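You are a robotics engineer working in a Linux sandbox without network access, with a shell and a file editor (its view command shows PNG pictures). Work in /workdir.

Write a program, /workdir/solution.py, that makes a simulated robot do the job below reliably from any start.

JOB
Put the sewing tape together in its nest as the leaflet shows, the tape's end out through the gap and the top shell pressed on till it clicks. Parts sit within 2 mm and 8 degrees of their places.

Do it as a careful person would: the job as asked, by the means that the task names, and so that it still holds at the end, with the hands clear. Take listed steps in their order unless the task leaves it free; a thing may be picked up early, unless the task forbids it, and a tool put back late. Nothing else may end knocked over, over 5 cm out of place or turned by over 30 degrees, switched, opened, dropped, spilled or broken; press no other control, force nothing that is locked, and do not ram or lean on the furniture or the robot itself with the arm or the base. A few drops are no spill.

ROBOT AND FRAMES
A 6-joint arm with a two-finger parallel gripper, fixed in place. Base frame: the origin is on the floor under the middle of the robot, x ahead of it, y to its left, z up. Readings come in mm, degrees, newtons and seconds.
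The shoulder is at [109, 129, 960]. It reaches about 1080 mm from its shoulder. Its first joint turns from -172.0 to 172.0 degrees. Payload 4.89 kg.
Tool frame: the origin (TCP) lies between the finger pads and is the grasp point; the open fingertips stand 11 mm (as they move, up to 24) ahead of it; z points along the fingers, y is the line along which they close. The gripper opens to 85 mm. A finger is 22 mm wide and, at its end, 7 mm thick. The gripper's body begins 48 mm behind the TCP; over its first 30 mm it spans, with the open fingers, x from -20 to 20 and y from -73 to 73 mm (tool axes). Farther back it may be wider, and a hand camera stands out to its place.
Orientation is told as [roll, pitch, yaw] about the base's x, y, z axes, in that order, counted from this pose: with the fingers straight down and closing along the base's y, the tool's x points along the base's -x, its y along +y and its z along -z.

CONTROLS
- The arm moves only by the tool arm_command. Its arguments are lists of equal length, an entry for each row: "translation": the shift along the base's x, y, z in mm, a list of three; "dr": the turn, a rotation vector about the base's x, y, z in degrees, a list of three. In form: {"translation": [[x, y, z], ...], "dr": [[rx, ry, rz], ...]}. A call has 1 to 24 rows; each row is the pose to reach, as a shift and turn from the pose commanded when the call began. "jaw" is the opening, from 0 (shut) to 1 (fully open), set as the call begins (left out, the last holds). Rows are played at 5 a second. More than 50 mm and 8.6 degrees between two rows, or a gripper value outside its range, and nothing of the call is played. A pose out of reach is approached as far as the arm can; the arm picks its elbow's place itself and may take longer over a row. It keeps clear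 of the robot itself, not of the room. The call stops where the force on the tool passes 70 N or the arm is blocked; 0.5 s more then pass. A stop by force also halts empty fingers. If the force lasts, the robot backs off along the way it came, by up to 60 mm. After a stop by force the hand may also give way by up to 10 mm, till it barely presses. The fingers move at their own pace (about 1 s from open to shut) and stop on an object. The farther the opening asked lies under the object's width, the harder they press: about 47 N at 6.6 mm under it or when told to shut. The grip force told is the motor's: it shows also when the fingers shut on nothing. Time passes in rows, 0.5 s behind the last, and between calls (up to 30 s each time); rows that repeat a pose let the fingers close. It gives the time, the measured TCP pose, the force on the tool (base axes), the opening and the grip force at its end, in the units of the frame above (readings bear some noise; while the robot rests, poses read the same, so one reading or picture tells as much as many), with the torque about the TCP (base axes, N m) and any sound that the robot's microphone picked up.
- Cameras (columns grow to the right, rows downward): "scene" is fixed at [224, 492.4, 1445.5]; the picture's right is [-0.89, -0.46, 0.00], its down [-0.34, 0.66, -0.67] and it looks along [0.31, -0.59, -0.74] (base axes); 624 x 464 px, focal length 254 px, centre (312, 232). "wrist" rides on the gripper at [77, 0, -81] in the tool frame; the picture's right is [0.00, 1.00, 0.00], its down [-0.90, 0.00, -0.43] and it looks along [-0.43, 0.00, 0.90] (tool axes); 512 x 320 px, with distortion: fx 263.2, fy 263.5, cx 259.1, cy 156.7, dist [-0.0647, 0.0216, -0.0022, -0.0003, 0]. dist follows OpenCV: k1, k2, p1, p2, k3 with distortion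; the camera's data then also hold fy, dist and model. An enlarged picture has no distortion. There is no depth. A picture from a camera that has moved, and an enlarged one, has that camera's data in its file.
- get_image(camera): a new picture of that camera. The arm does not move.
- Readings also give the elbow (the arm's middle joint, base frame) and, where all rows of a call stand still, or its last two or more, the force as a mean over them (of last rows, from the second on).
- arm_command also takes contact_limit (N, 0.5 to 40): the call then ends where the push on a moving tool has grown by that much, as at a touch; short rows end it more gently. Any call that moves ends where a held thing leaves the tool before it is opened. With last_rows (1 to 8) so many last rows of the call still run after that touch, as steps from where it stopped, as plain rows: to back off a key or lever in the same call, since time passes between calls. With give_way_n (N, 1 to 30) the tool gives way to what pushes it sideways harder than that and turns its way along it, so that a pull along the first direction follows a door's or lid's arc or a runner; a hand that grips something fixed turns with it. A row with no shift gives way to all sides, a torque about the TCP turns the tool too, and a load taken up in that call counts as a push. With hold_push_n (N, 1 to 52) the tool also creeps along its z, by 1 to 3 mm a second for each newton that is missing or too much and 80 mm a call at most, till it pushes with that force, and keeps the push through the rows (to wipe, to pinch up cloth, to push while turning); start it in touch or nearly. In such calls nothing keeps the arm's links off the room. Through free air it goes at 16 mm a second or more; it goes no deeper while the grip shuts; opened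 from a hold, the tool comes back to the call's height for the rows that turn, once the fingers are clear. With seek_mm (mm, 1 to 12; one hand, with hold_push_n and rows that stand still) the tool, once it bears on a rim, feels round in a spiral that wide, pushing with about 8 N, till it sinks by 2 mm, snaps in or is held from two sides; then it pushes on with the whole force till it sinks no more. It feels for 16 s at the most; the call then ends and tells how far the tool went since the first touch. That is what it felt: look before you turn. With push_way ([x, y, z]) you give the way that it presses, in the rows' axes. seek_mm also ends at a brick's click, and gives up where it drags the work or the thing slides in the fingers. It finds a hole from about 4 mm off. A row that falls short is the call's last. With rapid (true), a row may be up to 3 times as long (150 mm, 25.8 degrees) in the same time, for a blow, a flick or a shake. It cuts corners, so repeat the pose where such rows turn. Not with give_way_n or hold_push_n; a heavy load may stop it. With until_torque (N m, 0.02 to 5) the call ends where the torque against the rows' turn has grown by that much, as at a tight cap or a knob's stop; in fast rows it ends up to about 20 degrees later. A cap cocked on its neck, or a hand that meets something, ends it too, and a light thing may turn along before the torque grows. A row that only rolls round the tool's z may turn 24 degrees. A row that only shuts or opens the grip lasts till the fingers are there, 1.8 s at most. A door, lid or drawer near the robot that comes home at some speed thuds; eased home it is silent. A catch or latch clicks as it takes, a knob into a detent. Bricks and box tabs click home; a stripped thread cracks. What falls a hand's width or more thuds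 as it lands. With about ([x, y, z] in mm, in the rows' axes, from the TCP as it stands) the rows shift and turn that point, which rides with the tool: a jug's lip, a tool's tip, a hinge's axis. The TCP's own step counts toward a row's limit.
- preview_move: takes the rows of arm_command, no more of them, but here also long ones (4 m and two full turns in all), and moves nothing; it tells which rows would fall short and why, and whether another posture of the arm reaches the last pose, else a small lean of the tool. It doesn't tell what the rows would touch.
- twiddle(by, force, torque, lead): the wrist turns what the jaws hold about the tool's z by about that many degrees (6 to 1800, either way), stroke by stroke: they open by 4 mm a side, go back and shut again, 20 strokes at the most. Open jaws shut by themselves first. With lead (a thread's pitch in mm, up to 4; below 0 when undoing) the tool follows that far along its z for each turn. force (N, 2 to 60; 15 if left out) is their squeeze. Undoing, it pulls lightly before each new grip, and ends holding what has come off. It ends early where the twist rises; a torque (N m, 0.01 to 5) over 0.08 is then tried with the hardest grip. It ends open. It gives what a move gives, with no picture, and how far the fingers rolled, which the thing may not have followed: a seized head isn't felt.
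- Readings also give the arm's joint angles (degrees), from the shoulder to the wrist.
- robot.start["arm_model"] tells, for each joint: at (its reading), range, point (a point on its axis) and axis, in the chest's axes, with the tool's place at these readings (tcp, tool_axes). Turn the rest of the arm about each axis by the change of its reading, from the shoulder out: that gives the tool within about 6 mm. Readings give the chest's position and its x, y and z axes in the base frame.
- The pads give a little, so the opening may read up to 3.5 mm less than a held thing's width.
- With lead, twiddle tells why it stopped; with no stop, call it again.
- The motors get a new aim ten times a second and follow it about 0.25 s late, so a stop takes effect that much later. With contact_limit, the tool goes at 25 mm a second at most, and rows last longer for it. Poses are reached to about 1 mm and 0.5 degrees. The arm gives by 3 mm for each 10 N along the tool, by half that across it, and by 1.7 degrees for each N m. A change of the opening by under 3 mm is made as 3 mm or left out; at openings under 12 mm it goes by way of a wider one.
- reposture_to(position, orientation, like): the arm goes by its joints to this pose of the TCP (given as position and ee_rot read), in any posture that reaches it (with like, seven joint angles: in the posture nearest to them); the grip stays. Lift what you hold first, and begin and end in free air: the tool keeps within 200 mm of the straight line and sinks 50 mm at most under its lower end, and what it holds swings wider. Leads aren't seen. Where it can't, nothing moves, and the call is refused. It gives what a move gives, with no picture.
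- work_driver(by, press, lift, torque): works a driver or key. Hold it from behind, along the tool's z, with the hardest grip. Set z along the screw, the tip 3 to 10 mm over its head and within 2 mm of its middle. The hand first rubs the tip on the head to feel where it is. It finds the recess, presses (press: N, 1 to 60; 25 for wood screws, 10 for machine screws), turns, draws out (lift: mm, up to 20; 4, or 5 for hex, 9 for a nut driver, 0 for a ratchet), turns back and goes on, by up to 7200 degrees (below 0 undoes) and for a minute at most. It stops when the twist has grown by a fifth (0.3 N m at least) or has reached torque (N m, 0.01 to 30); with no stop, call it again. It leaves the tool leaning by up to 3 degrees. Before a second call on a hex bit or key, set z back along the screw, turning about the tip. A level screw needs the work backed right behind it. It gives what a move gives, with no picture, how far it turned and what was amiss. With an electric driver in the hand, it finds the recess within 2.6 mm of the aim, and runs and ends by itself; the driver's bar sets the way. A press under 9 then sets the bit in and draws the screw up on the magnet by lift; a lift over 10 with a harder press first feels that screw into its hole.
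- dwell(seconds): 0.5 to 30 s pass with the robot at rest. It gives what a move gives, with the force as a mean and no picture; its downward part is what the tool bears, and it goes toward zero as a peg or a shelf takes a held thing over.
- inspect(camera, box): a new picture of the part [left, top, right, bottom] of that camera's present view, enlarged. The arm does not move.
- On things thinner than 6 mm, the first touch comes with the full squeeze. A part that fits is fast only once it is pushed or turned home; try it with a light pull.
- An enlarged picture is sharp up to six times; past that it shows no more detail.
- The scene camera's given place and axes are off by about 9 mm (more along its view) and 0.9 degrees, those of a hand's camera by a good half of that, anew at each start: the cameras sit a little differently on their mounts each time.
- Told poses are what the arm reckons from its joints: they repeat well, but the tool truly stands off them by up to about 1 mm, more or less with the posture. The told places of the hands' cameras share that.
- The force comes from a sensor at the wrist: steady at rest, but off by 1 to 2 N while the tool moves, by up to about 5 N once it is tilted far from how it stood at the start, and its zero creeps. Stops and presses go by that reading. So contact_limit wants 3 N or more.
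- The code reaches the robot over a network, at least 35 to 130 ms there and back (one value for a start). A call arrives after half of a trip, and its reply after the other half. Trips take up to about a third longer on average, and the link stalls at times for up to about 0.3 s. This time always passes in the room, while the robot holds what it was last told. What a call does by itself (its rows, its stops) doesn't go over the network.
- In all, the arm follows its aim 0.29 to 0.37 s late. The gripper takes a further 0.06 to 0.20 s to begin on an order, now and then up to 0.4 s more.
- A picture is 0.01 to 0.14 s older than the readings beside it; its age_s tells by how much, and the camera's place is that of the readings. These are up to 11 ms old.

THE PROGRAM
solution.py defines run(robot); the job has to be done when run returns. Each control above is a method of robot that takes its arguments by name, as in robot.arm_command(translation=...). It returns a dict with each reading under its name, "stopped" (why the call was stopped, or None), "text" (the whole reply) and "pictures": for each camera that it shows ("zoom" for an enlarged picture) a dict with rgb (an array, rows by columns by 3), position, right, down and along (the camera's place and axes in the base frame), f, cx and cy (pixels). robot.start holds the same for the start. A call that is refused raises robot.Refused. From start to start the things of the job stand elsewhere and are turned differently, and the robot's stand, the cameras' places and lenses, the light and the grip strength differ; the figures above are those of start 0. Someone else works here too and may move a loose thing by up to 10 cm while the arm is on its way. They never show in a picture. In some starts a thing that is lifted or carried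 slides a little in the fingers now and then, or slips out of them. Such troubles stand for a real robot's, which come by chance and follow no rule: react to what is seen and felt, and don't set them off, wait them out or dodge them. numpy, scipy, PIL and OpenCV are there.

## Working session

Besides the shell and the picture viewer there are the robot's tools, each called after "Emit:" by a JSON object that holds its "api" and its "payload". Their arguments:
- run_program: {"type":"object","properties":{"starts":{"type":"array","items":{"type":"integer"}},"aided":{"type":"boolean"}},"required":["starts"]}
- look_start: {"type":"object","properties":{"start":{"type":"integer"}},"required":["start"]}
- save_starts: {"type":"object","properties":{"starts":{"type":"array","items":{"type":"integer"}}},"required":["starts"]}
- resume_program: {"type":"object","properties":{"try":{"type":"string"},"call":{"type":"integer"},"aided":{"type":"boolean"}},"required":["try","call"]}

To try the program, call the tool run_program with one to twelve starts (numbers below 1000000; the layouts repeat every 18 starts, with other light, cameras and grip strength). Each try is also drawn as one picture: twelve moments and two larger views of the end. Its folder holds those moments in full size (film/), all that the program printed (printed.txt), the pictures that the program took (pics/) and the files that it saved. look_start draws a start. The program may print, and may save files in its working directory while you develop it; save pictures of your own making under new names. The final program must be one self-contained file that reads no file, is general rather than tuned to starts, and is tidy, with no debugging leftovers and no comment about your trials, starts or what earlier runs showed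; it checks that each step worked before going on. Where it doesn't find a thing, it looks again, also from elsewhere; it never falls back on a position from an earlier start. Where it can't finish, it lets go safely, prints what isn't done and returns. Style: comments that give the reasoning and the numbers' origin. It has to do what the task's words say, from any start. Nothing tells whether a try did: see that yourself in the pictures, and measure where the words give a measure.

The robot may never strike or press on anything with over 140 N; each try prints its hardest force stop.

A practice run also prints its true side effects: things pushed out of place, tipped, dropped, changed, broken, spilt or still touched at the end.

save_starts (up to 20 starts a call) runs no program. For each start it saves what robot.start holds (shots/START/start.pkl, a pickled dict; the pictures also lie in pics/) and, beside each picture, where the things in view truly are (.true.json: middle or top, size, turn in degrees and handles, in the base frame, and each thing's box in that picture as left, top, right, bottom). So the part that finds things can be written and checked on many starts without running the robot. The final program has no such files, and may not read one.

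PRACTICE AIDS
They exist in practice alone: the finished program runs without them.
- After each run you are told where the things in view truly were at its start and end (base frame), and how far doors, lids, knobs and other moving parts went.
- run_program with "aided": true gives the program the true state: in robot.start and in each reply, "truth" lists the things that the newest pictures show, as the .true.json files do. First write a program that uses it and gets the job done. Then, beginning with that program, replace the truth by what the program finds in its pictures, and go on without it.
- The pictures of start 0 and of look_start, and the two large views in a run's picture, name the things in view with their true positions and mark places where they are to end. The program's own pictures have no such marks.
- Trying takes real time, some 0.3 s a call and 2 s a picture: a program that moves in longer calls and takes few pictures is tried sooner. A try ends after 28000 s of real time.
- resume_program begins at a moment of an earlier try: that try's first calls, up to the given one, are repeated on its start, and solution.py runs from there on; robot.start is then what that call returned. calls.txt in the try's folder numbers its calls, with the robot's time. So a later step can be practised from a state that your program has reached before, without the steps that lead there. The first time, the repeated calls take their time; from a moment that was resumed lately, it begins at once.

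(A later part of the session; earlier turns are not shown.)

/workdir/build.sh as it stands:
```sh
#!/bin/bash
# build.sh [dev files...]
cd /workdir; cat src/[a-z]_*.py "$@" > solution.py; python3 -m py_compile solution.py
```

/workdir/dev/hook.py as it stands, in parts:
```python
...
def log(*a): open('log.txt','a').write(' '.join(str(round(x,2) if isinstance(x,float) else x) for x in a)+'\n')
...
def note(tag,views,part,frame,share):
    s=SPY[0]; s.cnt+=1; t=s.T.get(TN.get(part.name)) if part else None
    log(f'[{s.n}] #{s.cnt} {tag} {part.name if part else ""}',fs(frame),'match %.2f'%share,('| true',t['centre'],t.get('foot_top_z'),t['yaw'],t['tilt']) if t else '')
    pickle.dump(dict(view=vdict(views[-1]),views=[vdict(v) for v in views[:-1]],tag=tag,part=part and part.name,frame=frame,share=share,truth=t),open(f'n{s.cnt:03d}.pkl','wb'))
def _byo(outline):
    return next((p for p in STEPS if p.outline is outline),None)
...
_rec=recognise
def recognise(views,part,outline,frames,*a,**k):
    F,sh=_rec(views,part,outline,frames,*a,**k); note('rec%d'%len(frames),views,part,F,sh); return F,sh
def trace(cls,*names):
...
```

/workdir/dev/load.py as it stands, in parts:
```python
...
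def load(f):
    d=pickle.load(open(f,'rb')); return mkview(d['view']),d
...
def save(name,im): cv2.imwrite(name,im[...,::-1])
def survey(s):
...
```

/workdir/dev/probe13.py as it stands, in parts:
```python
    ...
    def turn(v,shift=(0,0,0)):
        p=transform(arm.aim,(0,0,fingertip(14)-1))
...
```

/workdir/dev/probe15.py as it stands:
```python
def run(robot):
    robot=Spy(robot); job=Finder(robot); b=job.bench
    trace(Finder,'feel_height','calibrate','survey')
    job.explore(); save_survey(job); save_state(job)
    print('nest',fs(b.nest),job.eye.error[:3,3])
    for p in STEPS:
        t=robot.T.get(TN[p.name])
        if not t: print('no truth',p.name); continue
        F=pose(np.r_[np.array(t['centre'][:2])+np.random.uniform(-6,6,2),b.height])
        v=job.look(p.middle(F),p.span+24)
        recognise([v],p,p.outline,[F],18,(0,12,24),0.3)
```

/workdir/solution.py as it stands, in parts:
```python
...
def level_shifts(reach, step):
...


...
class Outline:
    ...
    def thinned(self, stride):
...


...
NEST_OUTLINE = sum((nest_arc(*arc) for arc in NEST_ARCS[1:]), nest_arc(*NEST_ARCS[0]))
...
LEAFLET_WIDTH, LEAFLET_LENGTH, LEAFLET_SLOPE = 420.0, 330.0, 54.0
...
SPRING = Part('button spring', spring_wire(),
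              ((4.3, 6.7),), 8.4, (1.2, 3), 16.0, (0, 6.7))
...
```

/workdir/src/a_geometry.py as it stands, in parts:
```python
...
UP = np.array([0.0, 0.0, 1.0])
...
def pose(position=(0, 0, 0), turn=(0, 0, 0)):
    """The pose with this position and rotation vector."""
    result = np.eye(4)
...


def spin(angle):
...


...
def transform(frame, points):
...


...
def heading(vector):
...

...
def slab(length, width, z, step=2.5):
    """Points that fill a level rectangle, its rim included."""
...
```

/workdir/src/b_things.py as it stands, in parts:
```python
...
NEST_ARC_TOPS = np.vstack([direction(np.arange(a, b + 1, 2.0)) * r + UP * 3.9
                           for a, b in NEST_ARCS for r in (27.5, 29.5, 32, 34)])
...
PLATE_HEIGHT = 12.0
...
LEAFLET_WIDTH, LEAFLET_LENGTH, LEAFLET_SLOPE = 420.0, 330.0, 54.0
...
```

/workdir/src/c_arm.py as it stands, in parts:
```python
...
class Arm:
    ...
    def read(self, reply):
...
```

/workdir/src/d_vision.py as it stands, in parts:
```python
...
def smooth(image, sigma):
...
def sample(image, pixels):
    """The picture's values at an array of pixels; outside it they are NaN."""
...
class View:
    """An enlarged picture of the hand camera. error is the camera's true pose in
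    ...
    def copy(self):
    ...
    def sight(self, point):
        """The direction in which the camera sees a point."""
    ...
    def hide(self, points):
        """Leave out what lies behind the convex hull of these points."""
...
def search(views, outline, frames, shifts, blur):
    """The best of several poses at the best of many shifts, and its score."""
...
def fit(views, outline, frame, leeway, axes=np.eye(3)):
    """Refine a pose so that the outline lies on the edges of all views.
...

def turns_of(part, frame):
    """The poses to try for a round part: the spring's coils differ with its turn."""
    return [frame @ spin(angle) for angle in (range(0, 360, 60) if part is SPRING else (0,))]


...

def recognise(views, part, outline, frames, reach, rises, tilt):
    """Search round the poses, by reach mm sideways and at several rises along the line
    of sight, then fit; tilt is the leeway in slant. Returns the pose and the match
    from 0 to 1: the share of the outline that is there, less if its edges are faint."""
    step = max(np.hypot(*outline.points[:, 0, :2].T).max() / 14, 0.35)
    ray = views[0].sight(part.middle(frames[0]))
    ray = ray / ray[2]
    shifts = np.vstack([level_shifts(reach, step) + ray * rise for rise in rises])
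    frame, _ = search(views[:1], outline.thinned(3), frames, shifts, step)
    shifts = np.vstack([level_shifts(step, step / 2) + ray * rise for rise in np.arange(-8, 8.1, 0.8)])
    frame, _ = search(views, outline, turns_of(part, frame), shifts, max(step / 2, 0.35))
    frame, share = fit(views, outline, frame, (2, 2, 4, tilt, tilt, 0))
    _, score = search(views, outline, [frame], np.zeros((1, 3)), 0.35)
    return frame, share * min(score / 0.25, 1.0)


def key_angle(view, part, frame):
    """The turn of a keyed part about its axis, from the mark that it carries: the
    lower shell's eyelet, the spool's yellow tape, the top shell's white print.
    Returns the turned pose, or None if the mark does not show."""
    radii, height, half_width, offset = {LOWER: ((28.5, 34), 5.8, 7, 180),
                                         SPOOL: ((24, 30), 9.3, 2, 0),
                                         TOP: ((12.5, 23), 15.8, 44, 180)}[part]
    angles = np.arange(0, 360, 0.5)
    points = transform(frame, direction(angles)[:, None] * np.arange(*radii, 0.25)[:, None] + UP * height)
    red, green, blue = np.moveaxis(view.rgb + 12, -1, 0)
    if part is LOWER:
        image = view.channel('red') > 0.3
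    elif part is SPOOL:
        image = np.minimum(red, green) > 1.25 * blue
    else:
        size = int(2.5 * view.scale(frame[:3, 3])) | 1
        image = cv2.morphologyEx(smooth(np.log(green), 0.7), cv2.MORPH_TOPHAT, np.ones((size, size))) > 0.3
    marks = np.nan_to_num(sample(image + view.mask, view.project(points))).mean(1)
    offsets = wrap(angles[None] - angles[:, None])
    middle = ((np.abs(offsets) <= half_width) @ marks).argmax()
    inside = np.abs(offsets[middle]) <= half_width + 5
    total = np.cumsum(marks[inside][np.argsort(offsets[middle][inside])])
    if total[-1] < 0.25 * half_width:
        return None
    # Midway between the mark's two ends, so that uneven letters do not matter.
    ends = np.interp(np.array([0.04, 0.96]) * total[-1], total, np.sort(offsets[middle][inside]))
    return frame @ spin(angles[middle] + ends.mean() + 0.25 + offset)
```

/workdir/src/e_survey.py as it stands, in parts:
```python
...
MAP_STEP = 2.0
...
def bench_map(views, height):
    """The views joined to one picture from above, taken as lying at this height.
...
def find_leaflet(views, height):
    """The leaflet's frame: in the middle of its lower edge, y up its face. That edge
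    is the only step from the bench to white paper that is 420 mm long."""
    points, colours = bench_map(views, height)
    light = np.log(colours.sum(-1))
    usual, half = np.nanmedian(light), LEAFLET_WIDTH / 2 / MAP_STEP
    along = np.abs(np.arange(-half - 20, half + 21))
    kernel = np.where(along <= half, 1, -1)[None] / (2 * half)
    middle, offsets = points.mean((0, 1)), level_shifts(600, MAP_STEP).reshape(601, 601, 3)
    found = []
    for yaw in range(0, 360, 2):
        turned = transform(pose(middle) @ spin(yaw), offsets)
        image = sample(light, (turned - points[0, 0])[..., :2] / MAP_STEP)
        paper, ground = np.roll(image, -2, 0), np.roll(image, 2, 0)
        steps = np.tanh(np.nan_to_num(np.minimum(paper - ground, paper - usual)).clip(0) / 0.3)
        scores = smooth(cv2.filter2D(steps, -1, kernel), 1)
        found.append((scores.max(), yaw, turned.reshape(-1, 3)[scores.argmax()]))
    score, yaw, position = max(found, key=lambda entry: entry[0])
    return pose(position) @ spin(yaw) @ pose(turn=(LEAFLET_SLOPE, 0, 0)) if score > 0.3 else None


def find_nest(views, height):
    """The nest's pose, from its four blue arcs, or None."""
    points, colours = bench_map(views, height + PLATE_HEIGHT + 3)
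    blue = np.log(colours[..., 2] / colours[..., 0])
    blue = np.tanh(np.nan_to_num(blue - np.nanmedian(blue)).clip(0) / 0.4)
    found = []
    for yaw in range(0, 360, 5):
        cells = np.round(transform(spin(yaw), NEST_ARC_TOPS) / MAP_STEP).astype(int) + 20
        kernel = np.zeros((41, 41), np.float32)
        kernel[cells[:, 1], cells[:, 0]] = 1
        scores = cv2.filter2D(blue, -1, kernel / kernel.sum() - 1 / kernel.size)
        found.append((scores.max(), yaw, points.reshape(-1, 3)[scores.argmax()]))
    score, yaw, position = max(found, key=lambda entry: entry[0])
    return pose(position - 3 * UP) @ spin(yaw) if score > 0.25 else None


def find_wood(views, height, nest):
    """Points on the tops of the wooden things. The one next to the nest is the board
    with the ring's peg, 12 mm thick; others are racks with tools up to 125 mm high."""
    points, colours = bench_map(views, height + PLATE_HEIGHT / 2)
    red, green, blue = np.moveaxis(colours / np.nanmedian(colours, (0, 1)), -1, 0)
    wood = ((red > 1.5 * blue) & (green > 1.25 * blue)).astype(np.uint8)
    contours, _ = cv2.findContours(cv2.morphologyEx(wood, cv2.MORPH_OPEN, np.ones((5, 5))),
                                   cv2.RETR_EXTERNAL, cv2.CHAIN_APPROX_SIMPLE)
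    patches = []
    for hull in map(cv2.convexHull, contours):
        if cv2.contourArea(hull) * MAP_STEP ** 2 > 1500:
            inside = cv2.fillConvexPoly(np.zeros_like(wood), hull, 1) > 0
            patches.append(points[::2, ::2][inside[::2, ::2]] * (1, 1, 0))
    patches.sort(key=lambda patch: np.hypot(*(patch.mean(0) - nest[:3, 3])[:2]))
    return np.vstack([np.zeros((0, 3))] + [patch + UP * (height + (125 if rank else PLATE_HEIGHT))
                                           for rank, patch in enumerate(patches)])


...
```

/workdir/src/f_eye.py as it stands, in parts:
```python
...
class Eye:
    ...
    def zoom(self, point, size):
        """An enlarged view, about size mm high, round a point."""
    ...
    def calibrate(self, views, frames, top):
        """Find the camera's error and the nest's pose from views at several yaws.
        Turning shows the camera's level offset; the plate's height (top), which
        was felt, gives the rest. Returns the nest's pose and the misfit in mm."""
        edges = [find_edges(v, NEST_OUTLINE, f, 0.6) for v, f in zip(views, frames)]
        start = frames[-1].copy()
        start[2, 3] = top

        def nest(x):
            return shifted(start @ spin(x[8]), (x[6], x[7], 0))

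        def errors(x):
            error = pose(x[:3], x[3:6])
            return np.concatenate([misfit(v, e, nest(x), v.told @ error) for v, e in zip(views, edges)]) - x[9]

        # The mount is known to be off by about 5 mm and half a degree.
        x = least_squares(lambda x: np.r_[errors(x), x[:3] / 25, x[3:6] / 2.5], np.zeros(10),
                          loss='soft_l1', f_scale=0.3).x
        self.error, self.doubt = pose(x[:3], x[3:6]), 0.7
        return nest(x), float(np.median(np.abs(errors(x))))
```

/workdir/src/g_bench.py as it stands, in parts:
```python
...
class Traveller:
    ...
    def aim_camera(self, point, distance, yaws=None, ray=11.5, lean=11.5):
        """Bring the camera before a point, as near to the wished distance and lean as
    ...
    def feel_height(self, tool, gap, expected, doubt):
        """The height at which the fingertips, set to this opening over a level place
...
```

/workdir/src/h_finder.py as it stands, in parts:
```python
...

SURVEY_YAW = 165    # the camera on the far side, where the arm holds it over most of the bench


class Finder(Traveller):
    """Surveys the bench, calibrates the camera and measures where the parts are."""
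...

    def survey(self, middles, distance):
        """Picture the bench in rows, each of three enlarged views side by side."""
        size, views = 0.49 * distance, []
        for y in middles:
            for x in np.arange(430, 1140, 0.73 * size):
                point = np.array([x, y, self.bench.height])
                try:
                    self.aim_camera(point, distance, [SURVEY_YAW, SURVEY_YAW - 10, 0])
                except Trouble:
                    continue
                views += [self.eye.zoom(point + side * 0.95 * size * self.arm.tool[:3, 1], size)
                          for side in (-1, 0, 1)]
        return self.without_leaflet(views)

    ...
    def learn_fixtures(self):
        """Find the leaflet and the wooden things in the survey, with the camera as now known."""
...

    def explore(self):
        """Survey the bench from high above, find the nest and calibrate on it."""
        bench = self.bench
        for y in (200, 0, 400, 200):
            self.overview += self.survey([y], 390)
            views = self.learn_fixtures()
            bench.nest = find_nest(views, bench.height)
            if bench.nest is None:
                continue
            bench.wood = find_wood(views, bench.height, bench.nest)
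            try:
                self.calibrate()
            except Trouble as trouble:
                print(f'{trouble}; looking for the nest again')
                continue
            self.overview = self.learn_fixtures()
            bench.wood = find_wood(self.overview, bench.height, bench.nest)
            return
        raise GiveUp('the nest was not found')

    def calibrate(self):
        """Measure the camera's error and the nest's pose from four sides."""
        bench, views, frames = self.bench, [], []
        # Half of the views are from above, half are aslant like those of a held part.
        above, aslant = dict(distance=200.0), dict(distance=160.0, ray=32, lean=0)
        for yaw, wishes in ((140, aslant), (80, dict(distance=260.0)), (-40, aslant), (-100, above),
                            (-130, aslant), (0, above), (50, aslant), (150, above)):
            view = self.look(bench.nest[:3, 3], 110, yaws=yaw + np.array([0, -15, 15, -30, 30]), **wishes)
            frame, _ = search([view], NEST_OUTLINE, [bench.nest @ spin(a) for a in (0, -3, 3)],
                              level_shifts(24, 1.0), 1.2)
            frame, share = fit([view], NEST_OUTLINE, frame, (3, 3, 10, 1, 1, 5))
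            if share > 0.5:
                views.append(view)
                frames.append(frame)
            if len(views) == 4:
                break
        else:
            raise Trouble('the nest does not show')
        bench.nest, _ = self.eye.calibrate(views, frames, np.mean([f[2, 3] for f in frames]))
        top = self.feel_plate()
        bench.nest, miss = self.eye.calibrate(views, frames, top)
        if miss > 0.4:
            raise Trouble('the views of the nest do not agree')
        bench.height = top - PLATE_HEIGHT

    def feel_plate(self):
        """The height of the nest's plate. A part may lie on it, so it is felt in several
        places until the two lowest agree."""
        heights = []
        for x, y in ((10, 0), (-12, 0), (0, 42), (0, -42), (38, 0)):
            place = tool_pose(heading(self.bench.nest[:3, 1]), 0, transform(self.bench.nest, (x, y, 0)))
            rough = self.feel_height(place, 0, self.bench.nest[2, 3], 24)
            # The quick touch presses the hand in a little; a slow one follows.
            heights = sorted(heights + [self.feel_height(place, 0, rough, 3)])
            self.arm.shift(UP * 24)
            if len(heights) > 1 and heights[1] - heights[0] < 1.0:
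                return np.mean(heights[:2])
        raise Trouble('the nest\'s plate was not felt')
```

```bash
cd /workdir && cat > /tmp/w/ns.py <<'E'
exec(open('/workdir/dev/load.py').read())
def fn(points,feat):
    best=np.full(feat.shape,-9.)
    for yaw in range(0,360,10):
        cells = np.round(transform(spin(yaw), NEST_ARC_TOPS) / MAP_STEP).astype(int) + 20
        kernel = np.zeros((41, 41), np.float32); kernel[cells[:, 1], cells[:, 0]] = 1
        best=np.maximum(best,cv2.filter2D(feat, -1, kernel / kernel.sum() - 1 / kernel.size))
    return best
for s in range(18,36):
    vs,_=survey(s); d=pickle.load(open(f'/tmp/w/sv{s}.pkl','rb')); L=d['L']
    for v in vs: v.hide(transform(L,slab(440,340,0,10)+(0,165,0)))
    P,c=bench_map(vs,745); near=np.hypot(*(P-d['N'][:3,3])[...,:2].transpose(2,0,1))<10
    blue=np.log(c[...,2]/c[...,0]); out=[]
    f0=np.tanh(np.nan_to_num(blue-np.nanmedian(blue)).clip(0)/.4)
    g=np.nan_to_num(blue,nan=np.nanmedian(blue)); k=np.ones((9,9))
    f1=np.tanh(cv2.morphologyEx(g,cv2.MORPH_TOPHAT,k)/.3)
    r=np.log(c[...,0]); r=np.nan_to_num(r,nan=np.nanmedian(r))
    f2=np.tanh(np.minimum(cv2.morphologyEx(g,cv2.MORPH_TOPHAT,k)/.3,cv2.morphologyEx(r,cv2.MORPH_BLACKHAT,k)/.3))
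    for f in (f0,f1,f2):
        b=fn(P,f); out.append('%.2f/%.2f'%(b[near].max(),b[~near].max()))
    print(s,out)
E
OMP_NUM_THREADS=1 python3 /tmp/w/ns.py
```

```text
18 ['0.60/0.19', '0.67/0.25', '0.68/0.20']
19 ['0.48/0.16', '0.57/0.21', '0.58/0.19']
20 ['0.50/0.15', '0.60/0.24', '0.61/0.18']
21 ['0.61/0.20', '0.64/0.22', '0.65/0.21']
22 ['0.59/0.18', '0.65/0.26', '0.66/0.21']
23 ['0.41/0.23', '0.44/0.26', '0.45/0.24']
24 ['0.54/0.18', '0.58/0.23', '0.59/0.19']
25 ['0.57/0.18', '0.64/0.25', '0.65/0.21']
26 ['0.53/0.17', '0.59/0.24', '0.60/0.21']
27 ['0.55/0.17', '0.61/0.22', '0.62/0.19']
28 ['0.44/0.15', '0.60/0.26', '0.61/0.20']
29 ['0.47/0.16', '0.61/0.25', '0.62/0.23']
30 ['0.53/0.18', '0.63/0.24', '0.63/0.21']
31 ['0.60/0.18', '0.67/0.28', '0.68/0.22']
32 ['0.54/0.17', '0.61/0.24', '0.63/0.20']
33 ['0.56/0.20', '0.61/0.23', '0.62/0.21']
34 ['0.57/0.20', '0.62/0.24', '0.63/0.21']
35 ['0.39/0.16', '0.49/0.20', '0.50/0.20']
```

```bash
cd /workdir && ls runs/033_start29/pics | head -8; ls runs/033_start29/pics | wc -l; cat runs/033_start29/pics/$(ls runs/033_start29/pics | grep json | sed -n 4p); cat > /tmp/w/f29.py <<'E'
exec(open('/workdir/dev/load.py').read())
vs=[]
for f in sorted(glob.glob('/workdir/runs/033_start29/pics/*zoom*.png'))[:18]:
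    j=json.load(open(f[:-4]+'.json')); j['rgb']=cv2.imread(f)[...,::-1]; vs.append(View(j,np.eye(4)))
L=find_leaflet(vs,730); print(L)
P,c=bench_map(vs,745); save('/tmp/w/m.png',np.nan_to_num(c)[::-1].clip(0,255).astype('u1'))
E
python3 /tmp/w/f29.py
```

```text
000_scene.json
000_scene.png
000_wrist.json
000_wrist.png
003_zoom.json
003_zoom.png
005_zoom.json
005_zoom.png
148
{"position": [430.2, 200.5, 1119.8], "right": [0.0015, 1.0, -0.002], "down": [0.9711, -0.001, 0.2387], "along": [0.2387, -0.0023, -0.9711], "f": 622.0, "cx": 256.0, "cy": 315.7, "age_s": 0.055}[[  0.99   0.08  -0.11 594.33]
 [ -0.14   0.58  -0.8  305.56]
 [  0.     0.81   0.59 730.  ]
 [  0.     0.     0.     1.  ]]
```

View /tmp/w/m.png

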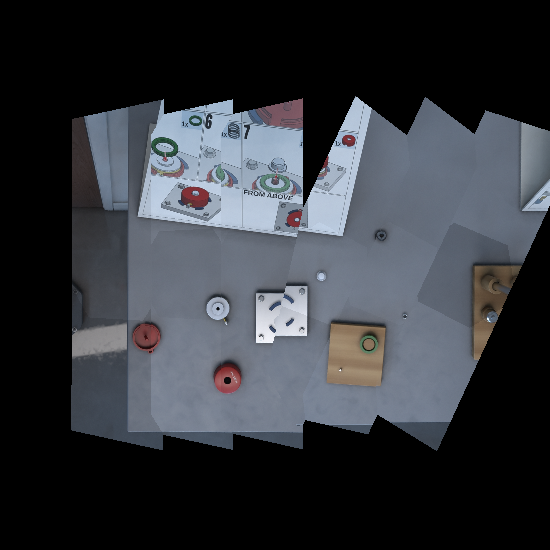

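```bash
cd /workdir && python3 - <<'E'
s=open('src/e_survey.py').read()
a=s.index('def find_nest'); b=s.index('def find_wood')
s=s[:a]+'''def find_nest(views, height):
    """The nest's pose, from its four dark blue arcs, or None."""
    kernels = {}
    for yaw in range(0, 360, 5):
        cells = np.round(transform(spin(yaw), NEST_ARC_TOPS) / MAP_STEP).astype(int) + 20
        kernel = np.zeros((41, 41), np.float32)
        kernel[cells[:, 1], cells[:, 0]] = 1
        kernels[yaw] = kernel / kernel.sum() - 1 / kernel.size
    best, nest, wider = 0.35, None, np.ones((9, 9))
    for view in views:
        points, colours = bench_map([view], height + PLATE_HEIGHT + 3)
        x, y, width, length = cv2.boundingRect(np.isfinite(colours[..., 0]).astype(np.uint8))
        if min(width, length) < 41:
            continue
        points, colours = points[y:y + length, x:x + width], colours[y:y + length, x:x + width]
        red, _, blue = np.moveaxis(np.log(np.nan_to_num(colours, nan=100)), -1, 0)
        arcs = np.tanh(np.minimum(cv2.morphologyEx(blue - red, cv2.MORPH_TOPHAT, wider),
                                  cv2.morphologyEx(red, cv2.MORPH_BLACKHAT, wider)) / 0.3)
        for yaw, kernel in kernels.items():
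            scores = cv2.filter2D(arcs, -1, kernel)
            if scores.max() > best:
                best, nest = scores.max(), pose(points.reshape(-1, 3)[scores.argmax()] - 3 * UP) @ spin(yaw)
    return nest


'''+s[b:]
s=s.replace("scores = smooth(cv2.filter2D(steps, -1, kernel), 1)","scores = smooth(cv2.filter2D(cv2.dilate(steps, np.ones((3, 1))), -1, kernel), 1.5)")
open('src/e_survey.py','w').write(s)
s=open('src/f_eye.py').read()
s=s.replace('''        start = frames[-1].copy()
        start[2, 3] = top
''','''        start = pose(np.r_[frames[-1][:2, 3], top]) @ spin(heading(frames[-1][:3, 0]))
''')
open('src/f_eye.py','w').write(s)
s=open('src/h_finder.py').read()
s=s.replace('''SURVEY_YAW = 165    # the camera on the far side, where the arm holds it over most of the bench


''','')
a=s.index('    def survey'); b=s.index('    def explore')
s=s[:a]+'''    def survey(self, y, distance):
        """Picture a strip of the bench in rows, each of three enlarged views side by side.
        The camera is on the far side of the hand, as far round as the last joint goes:
        that way the arm holds it straight over most of the bench."""
        size, views = 0.49 * distance, []
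        for x in np.arange(430, 1140, 0.73 * size):
            point = np.array([x, y, self.bench.height])
            try:
                self.aim_camera(point, distance, [148 + heading((640, y))])
            except Trouble:
                continue
            views += [self.eye.zoom(point + side * 0.95 * size * self.arm.tool[:3, 1], size)
                      for side in (-1, 0, 1)]
        return views

    def without_leaflet(self, views):
        """The leaflet shows the nest and the parts too, so it is left out."""
        views = [view.copy() for view in views]
        for view in views:
            view.hide(self.bench.leaflet)
        return views

    def learn_leaflet(self):
        """Find the leaflet in the survey, with the camera as it is now known."""
        for view in self.overview:
            view.camera = view.told @ self.eye.error
        face = find_leaflet(self.overview, self.bench.height)
        if face is not None:
            self.bench.leaflet = transform(face, slab(LEAFLET_WIDTH + 20, LEAFLET_LENGTH, 0, 10)
                                           + (0, LEAFLET_LENGTH / 2, 0))
        return self.without_leaflet(self.overview)

'''+s[b:]
s=s.replace("self.overview += self.survey([y], 390)","self.overview += self.survey(y, 390)").replace("views = self.learn_fixtures()","views = self.learn_leaflet()")
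s=s.replace('''            self.overview = self.learn_fixtures()
            bench.wood = find_wood(self.overview, bench.height, bench.nest)''','''            bench.wood = find_wood(self.learn_leaflet(), bench.height, bench.nest)''')
s=s.replace('''            rough = self.feel_height(place, 0, self.bench.nest[2, 3], 24)
            # The quick touch presses the hand in a little; a slow one follows.
            heights = sorted(heights + [self.feel_height(place, 0, rough, 3)])
''','''            heights = sorted(heights + [self.feel_height(place, 0, self.bench.nest[2, 3], 24)])
''')
open('src/h_finder.py','w').write(s)
E
./build.sh dev/hook.py dev/probe15.py
```

```text
(no output)
```

Emit:
{"api": "run_program", "payload": {"starts": [36,37,38,39,40,41,42,43,44], "aided": true}}

```text
start 36: the program did not end by itself; ended at 39 s after 43 calls; force stops 0; side effects: none; picture: runs/034_start36/film.png
truly, at the start (base frame, mm): lower tape shell middle [594.0, 137.0, 740.0], turned 180.0 degrees; spring drum middle [544.0, 367.0, 734.0], turned 76.0 degrees; tape spool middle [491.0, 222.0, 737.0], turned -20.0 degrees; brake ring middle [853.0, 294.0, 751.0], turned -5.0 degrees; button spring middle [714.0, 306.0, 745.0], turned -110.0 degrees; rewind button middle [726.0, 98.0, 735.0], turned 55.0 degrees; top tape shell middle [488.0, 117.0, 738.0], turned 122.0 degrees
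truly, at the end (base frame, mm): lower tape shell middle [594.0, 137.0, 740.0], turned 180.0 degrees; spring drum middle [544.0, 367.0, 734.0], turned 76.0 degrees; tape spool middle [491.0, 222.0, 737.0], turned -20.0 degrees; brake ring middle [853.0, 294.0, 751.0], turned -5.0 degrees; top tape shell middle [488.0, 117.0, 738.0], turned 122.0 degrees; press ram middle [1077.0, 327.0, 797.0], turned 0.0 degrees; eyelet die middle [1077.0, 265.0, 754.0], turned 0.0 degrees; return spring middle [1105.0, 205.0, 755.0], turned 0.0 degrees; stop screw middle [1133.0, 265.0, 759.0], turned 0.0 degrees; clamp knob middle [1133.0, 327.0, 763.0], turned 0.0 degrees; tooling rack middle [1105.0, 265.0, 752.0], turned 0.0 degrees; small parts board middle [825.0, 268.0, 741.0], turned -5.0 degrees; die shoe middle [1210.0, 177.0, 735.0], turned 0.0 degrees

start 37: the simulator could not run this start; take another

start 38: the simulator could not run this start; take another

start 39: the simulator could not run this start; take another

start 40: the simulator could not run this start; take another

start 41: the program ran to its end; ended at 175 s after 84 calls; force stops 0; side effects: none; picture: runs/034_start41/film.png
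truly, at the start (base frame, mm): lower tape shell middle [574.0, 227.0, 740.0], turned 167.0 degrees; spring drum middle [465.0, 251.0, 734.0], turned -37.0 degrees; tape spool middle [694.0, 166.0, 737.0], turned 67.0 degrees; brake ring middle [883.0, 322.0, 751.0], turned 0.0 degrees; rewind button middle [771.0, 222.0, 735.0], turned -108.0 degrees; top tape shell middle [477.0, 414.0, 738.0], turned -143.0 degrees; sewing tape leaflet middle [658.0, 584.0, 863.0], turned 3.0 degrees
truly, at the end (base frame, mm): spring drum middle [465.0, 251.0, 734.0], turned -37.0 degrees; brake ring middle [883.0, 322.0, 751.0], turned 0.0 degrees; top tape shell middle [477.0, 414.0, 738.0], turned -143.0 degrees; sewing tape leaflet middle [658.0, 584.0, 863.0], turned 3.0 degrees; small parts board middle [858.0, 294.0, 741.0], turned 0.0 degrees
nest [660.38 319.13 741.48] yaw -90.1 slant 0.0 [ 3.67 -2.86  7.34]

start 42: the program ran to its end; ended at 176 s after 83 calls; force stops 0; side effects: none; picture: runs/034_start42/film.png
truly, at the start (base frame, mm): lower tape shell middle [573.0, 120.0, 740.0], turned 97.0 degrees; spring drum middle [593.0, 321.0, 734.0], turned 99.0 degrees; tape spool middle [574.0, 256.0, 737.0], turned 116.0 degrees; top tape shell middle [762.0, 182.0, 738.0], turned -102.0 degrees; door lever middle [239.0, 772.0, 1021.0], turned to -0.0 degrees (shut 0.0, open 40.0); light switch rocker middle [600.0, 733.0, 1193.0], turned to 7.0 degrees (shut -7.0, open 7.0)
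truly, at the end (base frame, mm): lower tape shell middle [573.0, 120.0, 740.0], turned 97.0 degrees; tape spool middle [574.0, 256.0, 737.0], turned 116.0 degrees; button spring middle [675.0, 255.0, 733.0], turned 166.0 degrees; rewind button middle [869.0, 171.0, 735.0], turned 26.0 degrees; top tape shell middle [762.0, 182.0, 738.0], turned -102.0 degrees; small parts board middle [944.0, 309.0, 741.0], turned -12.0 degrees; sewing tape leaflet middle [730.0, 535.0, 863.0], turned -10.0 degrees
truly, parts that move: door lever turns from 0 (shut) to 40 (open) degrees: -0 at the start, -0 to -0 on the way, -0 at the end; light switch rocker turns from -7 (shut) to 7 (open) degrees: 7 at the start, 7 to 7 on the way, 7 at the end
nest [759.92 268.51 740.78] yaw -90.1 slant 0.0 [-0.76 -0.91  1.27]

start 43: the simulator could not run this start; take another

start 44: the program ran to its end; ended at 201 s after 89 calls; force stops 0; side effects: none; picture: runs/034_start44/film.png
truly, at the start (base frame, mm): lower tape shell middle [773.0, 77.0, 740.0], turned -114.0 degrees; tape spool middle [581.0, 176.0, 737.0], turned -68.0 degrees; top tape shell middle [710.0, 267.0, 738.0], turned -6.0 degrees; door lever middle [289.0, 722.0, 1021.0], turned to -0.0 degrees (shut 0.0, open 40.0); door middle [0.0, 722.0, 999.0], turned to 0.0 degrees (shut 0.0, open 100.0)
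truly, at the end (base frame, mm): lower tape shell middle [773.0, 77.0, 740.0], turned -114.0 degrees; spring drum middle [770.0, 307.0, 734.0], turned 178.0 degrees; tape spool middle [581.0, 176.0, 737.0], turned -68.0 degrees; top tape shell middle [710.0, 267.0, 738.0], turned -6.0 degrees; small parts board middle [947.0, 163.0, 741.0], turned 0.0 degrees; sewing tape leaflet middle [817.0, 493.0, 863.0], turned 11.0 degrees
truly, parts that move: door lever turns from 0 (shut) to 40 (open) degrees: -0 at the start, -0 to -0 on the way, -0 at the end; door turns from 0 (shut) to 100 (open) degrees: 0 at the start, 0 to 0 on the way, 0 at the end
nest [809.54 220.11 742.03] yaw -89.6 slant 0.0 [ 1.67 -0.39 11.81]
```

```bash
cd /workdir && cat runs/034_start36/printed.txt | tail -5; tail -3 runs/034_start36/log.txt; ls runs | grep 034; free -m; cat /sys/fs/cgroup/memory.max 2>/dev/null; df -h /workdir | tail -1; du -sh runs; for s in 41 42 44; do grep -E "^\[.*(rec|calib|feel_height [0-9])" runs/034_start$s/log.txt | cut -c1-190; done
```

```text
      23 t=22.8 rows=7  -> [791.3, 214.3, 1024.3] [0.0, 11.4, 165.5] F=[-0.9, 0.1, 0.5] gap=85.1 g=0.0  
      30 t=28.1 rows=7  -> [930.5, 213.8, 1025.0] [0.0, 11.4, 165.5] F=[-1.0, 0.4, 0.3] gap=85.1 g=0.1  
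      37 t=34.1 rows=8  -> [969.5, 240.7, 982.5] [-0.2, 33.0, 165.1] F=[-0.4, 0.7, 1.2] gap=85.1 g=0.0  
034_start36
034_start37
034_start38
034_start39
034_start40
034_start41
034_start42
034_start43
034_start44
               total        used        free      shared  buff/cache   available
Mem:            3984         361        3524          13         318        3623
Swap:              0           0           0
/dev/vda        252G  2.8G   79G   4% /
1.4G	runs
[43] > calibrate
[46] #1 calibrate  [659.14 322.84 747.2 ] yaw -89.1 slant 2.1 match 0.63 
[49] #2 calibrate  [662.01 322.72 749.44] yaw -89.9 slant 0.3 match 0.93 
[52] #3 calibrate  [663.31 316.48 745.33] yaw -90.1 slant 2.2 match 0.63 
[55] #4 calibrate  [658.44 315.86 749.28] yaw -89.9 slant 0.6 match 0.93 
[59] < feel_height 741.43
[62] < feel_height 741.53
[66] #5 rec1 lower shell [575.47 229.75 729.98] yaw -0.0 slant 0.0 match 0.93 ('| true', [574.0, 227.0, 740.0], [730.0, 751.0], 167.0, 0)
[69] #6 rec1 spring drum [465.5  250.49 730.39] yaw 0.0 slant 0.0 match 0.99 ('| true', [465.0, 251.0, 734.0], [730.0, 738.0], -37.0, 0)
[72] #7 rec1 spool [687.29 168.56 729.86] yaw -0.0 slant 0.1 match 0.97 ('| true', [694.0, 166.0, 737.0], [730.0, 744.0], 67.0, 0)
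[75] #8 rec1 brake ring [883.03 321.25 749.84] yaw -0.0 slant 0.1 match 0.90 ('| true', [883.0, 322.0, 751.0], [749.0, 753.0], 0.0, 0)
[78] #9 rec1 button spring [714.6  338.85 744.38] yaw -120.0 slant 0.2 match 0.67 ('| true', [714.0, 340.0, 745.0], [742.0, 749.0], -176.0, 0)
[81] #10 rec1 rewind button [771.2  221.26 730.64] yaw -0.0 slant 0.1 match 0.86 ('| true', [771.0, 222.0, 735.0], [730.0, 739.0], -108.0, 0)
[84] #11 rec1 top shell [477.58 414.   729.31] yaw 0.0 slant 0.2 match 0.99 ('| true', [477.0, 414.0, 738.0], [730.0, 746.0], -143.0, 0)
[42] > calibrate
[45] #1 calibrate  [760.6  268.43 741.62] yaw -90.5 slant 0.2 match 0.95 
[48] #2 calibrate  [760.45 267.37 742.  ] yaw -90.5 slant 0.3 match 0.93 
[51] #3 calibrate  [759.44 268.51 741.44] yaw -90.5 slant 0.5 match 0.95 
[54] #4 calibrate  [759.67 269.51 741.9 ] yaw -90.5 slant 0.5 match 0.94 
[58] < feel_height 740.83
[61] < feel_height 740.73
[65] #5 rec1 lower shell [576.16 119.23 729.07] yaw 0.0 slant 0.0 match 0.90 ('| true', [573.0, 120.0, 740.0], [730.0, 751.0], 97.0, 0)
[68] #6 rec1 spring drum [593.42 320.54 729.61] yaw -0.0 slant 0.0 match 1.00 ('| true', [593.0, 321.0, 734.0], [730.0, 738.0], 99.0, 0)
[71] #7 rec1 spool [566.66 251.85 729.23] yaw -0.0 slant 0.1 match 0.96 ('| true', [574.0, 256.0, 737.0], [730.0, 744.0], 116.0, 0)
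[74] #8 rec1 brake ring [973.78 329.98 748.11] yaw -0.0 slant 0.0 match 0.91 ('| true', [974.0, 332.0, 751.0], [749.0, 753.0], -12.0, 0)
[77] #9 rec1 button spring [674.58 253.57 729.96] yaw 60.0 slant 0.3 match 0.88 ('| true', [675.0, 255.0, 733.0], [730.0, 737.0], 166.0, 0)
[80] #10 rec1 rewind button [868.42 169.8  728.52] yaw -0.0 slant 0.2 match 0.91 ('| true', [869.0, 171.0, 735.0], [730.0, 739.0], 26.0, 0)
[83] #11 rec1 top shell [761.66 181.25 728.04] yaw -0.0 slant 0.3 match 1.00 ('| true', [762.0, 182.0, 738.0], [730.0, 746.0], -102.0, 0)
[42] > calibrate
[45] #1 calibrate  [809.8  223.3  742.45] yaw -88.3 slant 3.7 match 0.46 
[48] #2 calibrate  [809.95 216.99 754.03] yaw -89.6 slant 0.3 match 0.94 
[51] #3 calibrate  [806.66 221.17 748.78] yaw -90.0 slant 2.2 match 0.66 
[54] #4 calibrate  [808.66 222.93 753.56] yaw -89.5 slant 0.4 match 0.95 
[57] #5 calibrate  [809.21 224.14 746.4 ] yaw -90.1 slant 5.1 match 0.41 
[60] #6 calibrate  [807.1  221.68 753.78] yaw -89.6 slant 0.6 match 0.94 
[64] < feel_height 742.13
[67] < feel_height 741.93
[71] #7 rec1 lower shell [769.31  78.29 730.45] yaw 0.0 slant 0.0 match 0.90 ('| true', [773.0, 77.0, 740.0], [730.0, 751.0], -114.0, 0)
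[74] #8 rec1 spring drum [769.6  306.6  730.86] yaw -0.0 slant 0.0 match 1.00 ('| true', [770.0, 307.0, 734.0], [730.0, 738.0], 178.0, 0)
[77] #9 rec1 spool [587.45 178.77 730.06] yaw -0.0 slant 0.1 match 0.98 ('| true', [581.0, 176.0, 737.0], [730.0, 744.0], -68.0, 0)
[80] #10 rec1 brake ring [971.57 191.81 750.34] yaw 0.0 slant 0.2 match 0.91 ('| true', [972.0, 191.0, 751.0], [749.0, 753.0], 0.0, 0)
[83] #11 rec1 button spring [977.88 289.11 731.73] yaw 180.0 slant 0.1 match 0.88 ('| true', [978.0, 288.0, 733.0], [730.0, 737.0], -144.0, 0)
[86] #12 rec1 rewind button [837.7  141.88 760.43] yaw 0.0 slant 0.0 match 0.00 ('| true', [851.0, 122.0, 735.0], [730.0, 739.0], 138.0, 0)
[89] #13 rec1 top shell [708.98 267.39 729.95] yaw 0.0 slant 0.1 match 0.99 ('| true', [710.0, 267.0, 738.0], [730.0, 746.0], -6.0, 0)
```

```bash
cd /workdir && python3 - <<'E'
s=open('src/e_survey.py').read()
a=s.index("    found = []\n    for yaw in range(0, 360, 2):"); b=s.index('def find_nest')
s=s[:a]+'''    best, leaflet = 0.3, None
    for yaw in range(0, 360, 2):
        turned = transform(pose(middle) @ spin(yaw), offsets)
        image = sample(light, (turned - points[0, 0])[..., :2] / MAP_STEP)
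        paper, ground = np.roll(image, -2, 0), np.roll(image, 2, 0)
        steps = np.tanh(np.nan_to_num(np.minimum(paper - ground, paper - usual)).clip(0) / 0.3)
        scores = smooth(cv2.filter2D(cv2.dilate(steps, np.ones((3, 1))), -1, kernel), 1.5)
        if scores.max() > best:
            best = scores.max()
            leaflet = pose(turned.reshape(-1, 3)[scores.argmax()]) @ spin(yaw) @ pose(turn=(LEAFLET_SLOPE, 0, 0))
    return leaflet


'''+s[b:]
open('src/e_survey.py','w').write(s)
s=open('src/d_vision.py').read()
s=s.replace('''def turns_of(part, frame):
    """The poses to try for a round part: the spring's coils differ with its turn."""
    return [frame @ spin(angle) for angle in (range(0, 360, 60) if part is SPRING else (0,))]''','''def turns_of(outline, frame):
    """The turns about its axis to try for a thing: only the spring's coils need several."""
    return [frame @ spin(angle) for angle in (range(0, 360, 60) if outline.colour == 'wire' else (0,))]''')
a=s.index('def recognise'); b=s.index('def key_angle')
s=s[:a]+'''def recognise(views, outline, frames, reach, rises, leeway):
    """Search round the poses, by reach mm sideways and at several rises along the line
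    of sight, then fit with this leeway in degrees. Returns the pose and the match from
    0 to 1: the share of the outline that is there, less if its edges are faint."""
    step = float(np.clip(np.abs(outline.points[..., :2]).max() / 14, 0.35, 1.5))
    ray = views[0].sight(frames[0][:3, 3])
    ray = ray / ray[2]
    shifts = np.vstack([level_shifts(reach, step) + ray * rise for rise in rises])
    frame, _ = search(views[:1], outline.thinned(3), frames, shifts, step)
    shifts = np.vstack([level_shifts(step, step / 2) + ray * rise for rise in np.arange(-8, 8.1, 0.8)])
    frame, _ = search(views, outline, turns_of(outline, frame), shifts, max(step / 2, 0.35))
    frame, share = fit(views, outline, frame, (2, 2, 4, *leeway))
    _, score = search(views, outline, [frame], np.zeros((1, 3)), 0.35)
    return frame, share * min(score / 0.25, 1.0)


'''+s[b:]
open('src/d_vision.py','w').write(s)
s=open('src/h_finder.py').read()
a=s.index("            frame, _ = search([view], NEST_OUTLINE"); b=s.index("                views.append(view)")
s=s[:a]+'''            frame, match = recognise([view], NEST_OUTLINE, [bench.nest], 24, (-12, 0, 12), (1, 1, 5))
            if match > 0.6:
'''+s[b:]
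open('src/h_finder.py','w').write(s)
s=open('dev/hook.py').read()
s=s.replace('''def recognise(views,part,outline,frames,*a,**k):
    F,sh=_rec(views,part,outline,frames,*a,**k); note('rec%d'%len(frames),views,part,F,sh); return F,sh''','''def recognise(views,outline,frames,*a,**k):
    F,sh=_rec(views,outline,frames,*a,**k); note('rec%d'%len(frames),views,_byo(outline),F,sh); return F,sh''')
open('dev/hook.py','w').write(s)
s=open('dev/probe15.py').read()
s=s.replace("recognise([v],p,p.outline,[F],18,(0,12,24),0.3)","recognise([v],p.outline,[F],18,(0,12,24),(.3,.3,0))").replace("p.span+24","p.span+30")
open('dev/probe15.py','w').write(s)
E
./build.sh dev/hook.py dev/probe15.py; grep -n "def run" solution.py
```

```text
1110:def run(robot):
```

Emit:
{"api": "run_program", "payload": {"starts": [21,22,25,27,29,31,20,30], "aided": true}}

```text
start 21: the program ran to its end; ended at 114 s after 83 calls; force stops 0; side effects: none; picture: runs/035_start21/film.png
truly, at the start (base frame, mm): lower tape shell middle [469.0, 361.0, 740.0], turned -141.0 degrees; spring drum middle [650.0, 370.0, 734.0], turned 165.0 degrees; tape spool middle [507.0, 188.0, 737.0], turned 16.0 degrees; brake ring middle [836.0, 273.0, 751.0], turned -14.0 degrees; rewind button middle [675.0, 345.0, 735.0], turned 53.0 degrees; top tape shell middle [649.0, 148.0, 738.0], turned 135.0 degrees; sewing tape leaflet middle [605.0, 533.0, 863.0], turned -4.0 degrees; small parts board middle [805.0, 251.0, 741.0], turned -14.0 degrees
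truly, at the end (base frame, mm): lower tape shell middle [469.0, 361.0, 740.0], turned -141.0 degrees; tape spool middle [507.0, 188.0, 737.0], turned 16.0 degrees; brake ring middle [836.0, 273.0, 751.0], turned -14.0 degrees; top tape shell middle [649.0, 148.0, 738.0], turned 135.0 degrees; small parts board middle [805.0, 251.0, 741.0], turned -14.0 degrees; sewing tape leaflet middle [605.0, 533.0, 863.0], turned -4.0 degrees; tooling rack middle [1105.0, 265.0, 752.0], turned 0.0 degrees
nest [659.95 270.29 741.73] yaw -89.5 slant 0.0 [-4.46 -2.03 -4.05]

start 22: the program ran to its end; ended at 115 s after 83 calls; force stops 0; side effects: none; picture: runs/035_start22/film.png
truly, at the start (base frame, mm): lower tape shell middle [862.0, 87.0, 740.0], turned 132.0 degrees; spring drum middle [635.0, 157.0, 734.0], turned 165.0 degrees; tape spool middle [622.0, 271.0, 737.0], turned 116.0 degrees; brake ring middle [1067.0, 232.0, 751.0], turned 21.0 degrees; rewind button middle [735.0, 49.0, 735.0], turned 177.0 degrees; top tape shell middle [726.0, 315.0, 738.0], turned -68.0 degrees
truly, at the end (base frame, mm): lower tape shell middle [784.0, 52.0, 740.0], turned 136.0 degrees; spring drum middle [635.0, 157.0, 734.0], turned 165.0 degrees; tape spool middle [622.0, 271.0, 737.0], turned 116.0 degrees; brake ring middle [1067.0, 232.0, 751.0], turned 21.0 degrees; rewind button middle [735.0, 49.0, 735.0], turned 177.0 degrees; top tape shell middle [726.0, 315.0, 738.0], turned -68.0 degrees; sewing tape leaflet middle [841.0, 502.0, 863.0], turned -10.0 degrees; small parts board middle [1054.0, 197.0, 741.0], turned 21.0 degrees
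nest [859.98 220.81 742.23] yaw -90.0 slant 0.0 [ 6.37 -2.31  1.94]

start 25: the program ran to its end; ended at 117 s after 84 calls; force stops 0; side effects: none; picture: runs/035_start25/film.png
truly, at the start (base frame, mm): lower tape shell middle [757.0, 64.0, 740.0], turned 128.0 degrees; tape spool middle [660.0, 116.0, 737.0], turned -41.0 degrees; rewind button middle [843.0, 111.0, 747.0], turned -83.0 degrees; top tape shell middle [851.0, 78.0, 738.0], turned -46.0 degrees
truly, at the end (base frame, mm): lower tape shell middle [757.0, 64.0, 740.0], turned 128.0 degrees; tape spool middle [660.0, 116.0, 737.0], turned -41.0 degrees; rewind button middle [843.0, 111.0, 747.0], turned -83.0 degrees; top tape shell middle [851.0, 78.0, 738.0], turned -46.0 degrees; small parts board middle [982.0, 150.0, 741.0], turned 27.0 degrees; sewing tape leaflet middle [773.0, 469.0, 863.0], turned 6.0 degrees
nest [810.36 220.17 741.63] yaw -89.8 slant 0.0 [ 5.72 -2.23  4.83]

start 27: the program ran to its end; ended at 119 s after 83 calls; force stops 0; side effects: none; picture: runs/035_start27/film.png
truly, at the start (base frame, mm): lower tape shell middle [806.0, 97.0, 740.0], turned -140.0 degrees; spring drum middle [847.0, 172.0, 734.0], turned -158.0 degrees; tape spool middle [759.0, 324.0, 737.0], turned 175.0 degrees; brake ring middle [967.0, 306.0, 751.0], turned 18.0 degrees; button spring middle [517.0, 223.0, 733.0], turned -71.0 degrees; rewind button middle [700.0, 345.0, 748.0], turned 62.0 degrees; top tape shell middle [678.0, 334.0, 738.0], turned 24.0 degrees
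truly, at the end (base frame, mm): lower tape shell middle [806.0, 97.0, 740.0], turned -140.0 degrees; spring drum middle [847.0, 172.0, 734.0], turned -158.0 degrees; tape spool middle [759.0, 324.0, 737.0], turned 175.0 degrees; button spring middle [517.0, 223.0, 733.0], turned -71.0 degrees; rewind button middle [700.0, 345.0, 748.0], turned 62.0 degrees; top tape shell middle [678.0, 334.0, 738.0], turned 24.0 degrees; sewing tape leaflet middle [721.0, 499.0, 863.0], turned 5.0 degrees; small parts board middle [953.0, 271.0, 741.0], turned 18.0 degrees
nest [759.64 220.8  741.38] yaw -90.1 slant 0.0 [-0.81  3.46 -4.27]

start 29: the program ran to its end; ended at 115 s after 84 calls; force stops 0; side effects: none; picture: runs/035_start29/film.png
truly, at the start (base frame, mm): lower tape shell middle [488.0, 75.0, 740.0], turned -164.0 degrees; tape spool middle [633.0, 132.0, 737.0], turned 28.0 degrees; brake ring middle [939.0, 57.0, 751.0], turned -4.0 degrees; rewind button middle [842.0, 190.0, 735.0], turned 70.0 degrees; top tape shell middle [650.0, -4.0, 738.0], turned -62.0 degrees; sewing tape leaflet middle [689.0, 393.0, 863.0], turned -7.0 degrees; door lever middle [239.0, 622.0, 1021.0], turned to -0.0 degrees (shut 0.0, open 40.0)
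truly, at the end (base frame, mm): lower tape shell middle [488.0, 75.0, 740.0], turned -164.0 degrees; tape spool middle [633.0, 132.0, 737.0], turned 28.0 degrees; brake ring middle [939.0, 57.0, 751.0], turned -4.0 degrees; top tape shell middle [650.0, -4.0, 738.0], turned -62.0 degrees; small parts board middle [912.0, 31.0, 741.0], turned -4.0 degrees
truly, parts that move: door lever turns from 0 (shut) to 40 (open) degrees: -0 at the start, -0 to -0 on the way, -0 at the end; light switch rocker turns from -7 (shut) to 7 (open) degrees: 7 at the start, 7 to 7 on the way, 7 at the end
nest [760.44 118.98 741.18] yaw -90.0 slant 0.0 [ 6.1  -2.16  3.26]

start 31: the program ran to its end; ended at 117 s after 84 calls; force stops 0; side effects: none; picture: runs/035_start31/film.png
truly, at the start (base frame, mm): lower tape shell middle [687.0, 371.0, 740.0], turned 32.0 degrees; spring drum middle [813.0, 102.0, 734.0], turned 86.0 degrees; tape spool middle [458.0, 270.0, 737.0], turned -2.0 degrees; brake ring middle [872.0, 334.0, 751.0], turned -36.0 degrees; button spring middle [613.0, 255.0, 745.0], turned 147.0 degrees; top tape shell middle [755.0, 170.0, 738.0], turned -56.0 degrees; sewing tape leaflet middle [668.0, 549.0, 863.0], turned -7.0 degrees; light switch rocker middle [500.0, 733.0, 1193.0], turned to 7.0 degrees (shut -7.0, open 7.0)
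truly, at the end (base frame, mm): lower tape shell middle [687.0, 371.0, 740.0], turned 32.0 degrees; spring drum middle [813.0, 102.0, 734.0], turned 86.0 degrees; tape spool middle [458.0, 270.0, 737.0], turned -2.0 degrees; brake ring middle [872.0, 334.0, 751.0], turned -36.0 degrees; rewind button middle [740.0, 158.0, 747.0], turned -96.0 degrees; top tape shell middle [755.0, 170.0, 738.0], turned -56.0 degrees; small parts board middle [835.0, 326.0, 741.0], turned -36.0 degrees; eyelet die middle [1077.0, 265.0, 754.0], turned 0.0 degrees; return spring middle [1105.0, 205.0, 755.0], turned 0.0 degrees; tooling rack middle [1105.0, 265.0, 752.0], turned 0.0 degrees; press ram middle [1077.0, 327.0, 797.0], turned 0.0 degrees; stop screw middle [1133.0, 265.0, 759.0], turned 0.0 degrees; clamp knob middle [1133.0, 327.0, 763.0], turned 0.0 degrees; sewing tape leaflet middle [668.0, 549.0, 863.0], turned -7.0 degrees
truly, parts that move: light switch rocker turns from -7 (shut) to 7 (open) degrees: 7 at the start, 7 to 7 on the way, 7 at the end
nest [659.56 270.94 741.88] yaw -89.7 slant 0.0 [-1.7  -4.38 -1.43]

start 20: the program ran to its end; ended at 115 s after 84 calls; force stops 0; side effects: none; picture: runs/035_start20/film.png
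truly, at the start (base frame, mm): lower tape shell middle [758.0, 9.0, 740.0], turned 180.0 degrees; spring drum middle [767.0, 257.0, 734.0], turned 31.0 degrees; tape spool middle [598.0, 229.0, 737.0], turned -109.0 degrees; brake ring middle [906.0, 253.0, 751.0], turned 11.0 degrees; rewind button middle [1052.0, 158.0, 735.0], turned 137.0 degrees; top tape shell middle [590.0, 86.0, 738.0], turned 176.0 degrees
truly, at the end (base frame, mm): lower tape shell middle [758.0, 9.0, 740.0], turned 180.0 degrees; spring drum middle [767.0, 257.0, 734.0], turned 31.0 degrees; tape spool middle [598.0, 229.0, 737.0], turned -109.0 degrees; brake ring middle [906.0, 253.0, 751.0], turned 11.0 degrees; top tape shell middle [590.0, 86.0, 738.0], turned 176.0 degrees; small parts board middle [887.0, 221.0, 741.0], turned 11.0 degrees
nest [759.49 170.29 741.18] yaw -89.8 slant 0.0 [ 1.    0.24 -2.12]

start 30: the program ran to its end; ended at 118 s after 83 calls; force stops 0; side effects: none; picture: runs/035_start30/film.png
truly, at the start (base frame, mm): lower tape shell middle [940.0, 103.0, 740.0], turned 0.0 degrees; spring drum middle [647.0, 93.0, 734.0], turned 87.0 degrees; tape spool middle [615.0, 230.0, 737.0], turned -90.0 degrees; top tape shell middle [716.0, 76.0, 738.0], turned -159.0 degrees; door lever middle [289.0, 672.0, 1021.0], turned to -0.0 degrees (shut 0.0, open 40.0)
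truly, at the end (base frame, mm): lower tape shell middle [940.0, 103.0, 740.0], turned 0.0 degrees; spring drum middle [647.0, 93.0, 734.0], turned 87.0 degrees; tape spool middle [615.0, 230.0, 737.0], turned -90.0 degrees; top tape shell middle [716.0, 76.0, 738.0], turned -159.0 degrees; small parts board middle [998.0, 218.0, 741.0], turned 8.0 degrees; sewing tape leaflet middle [772.0, 456.0, 863.0], turned 3.0 degrees
truly, parts that move: door lever turns from 0 (shut) to 40 (open) degrees: -0 at the start, -0 to -0 on the way, -0 at the end
nest [810.05 169.99 741.63] yaw -90.3 slant 0.0 [ 2.36 -3.82  6.91]
```

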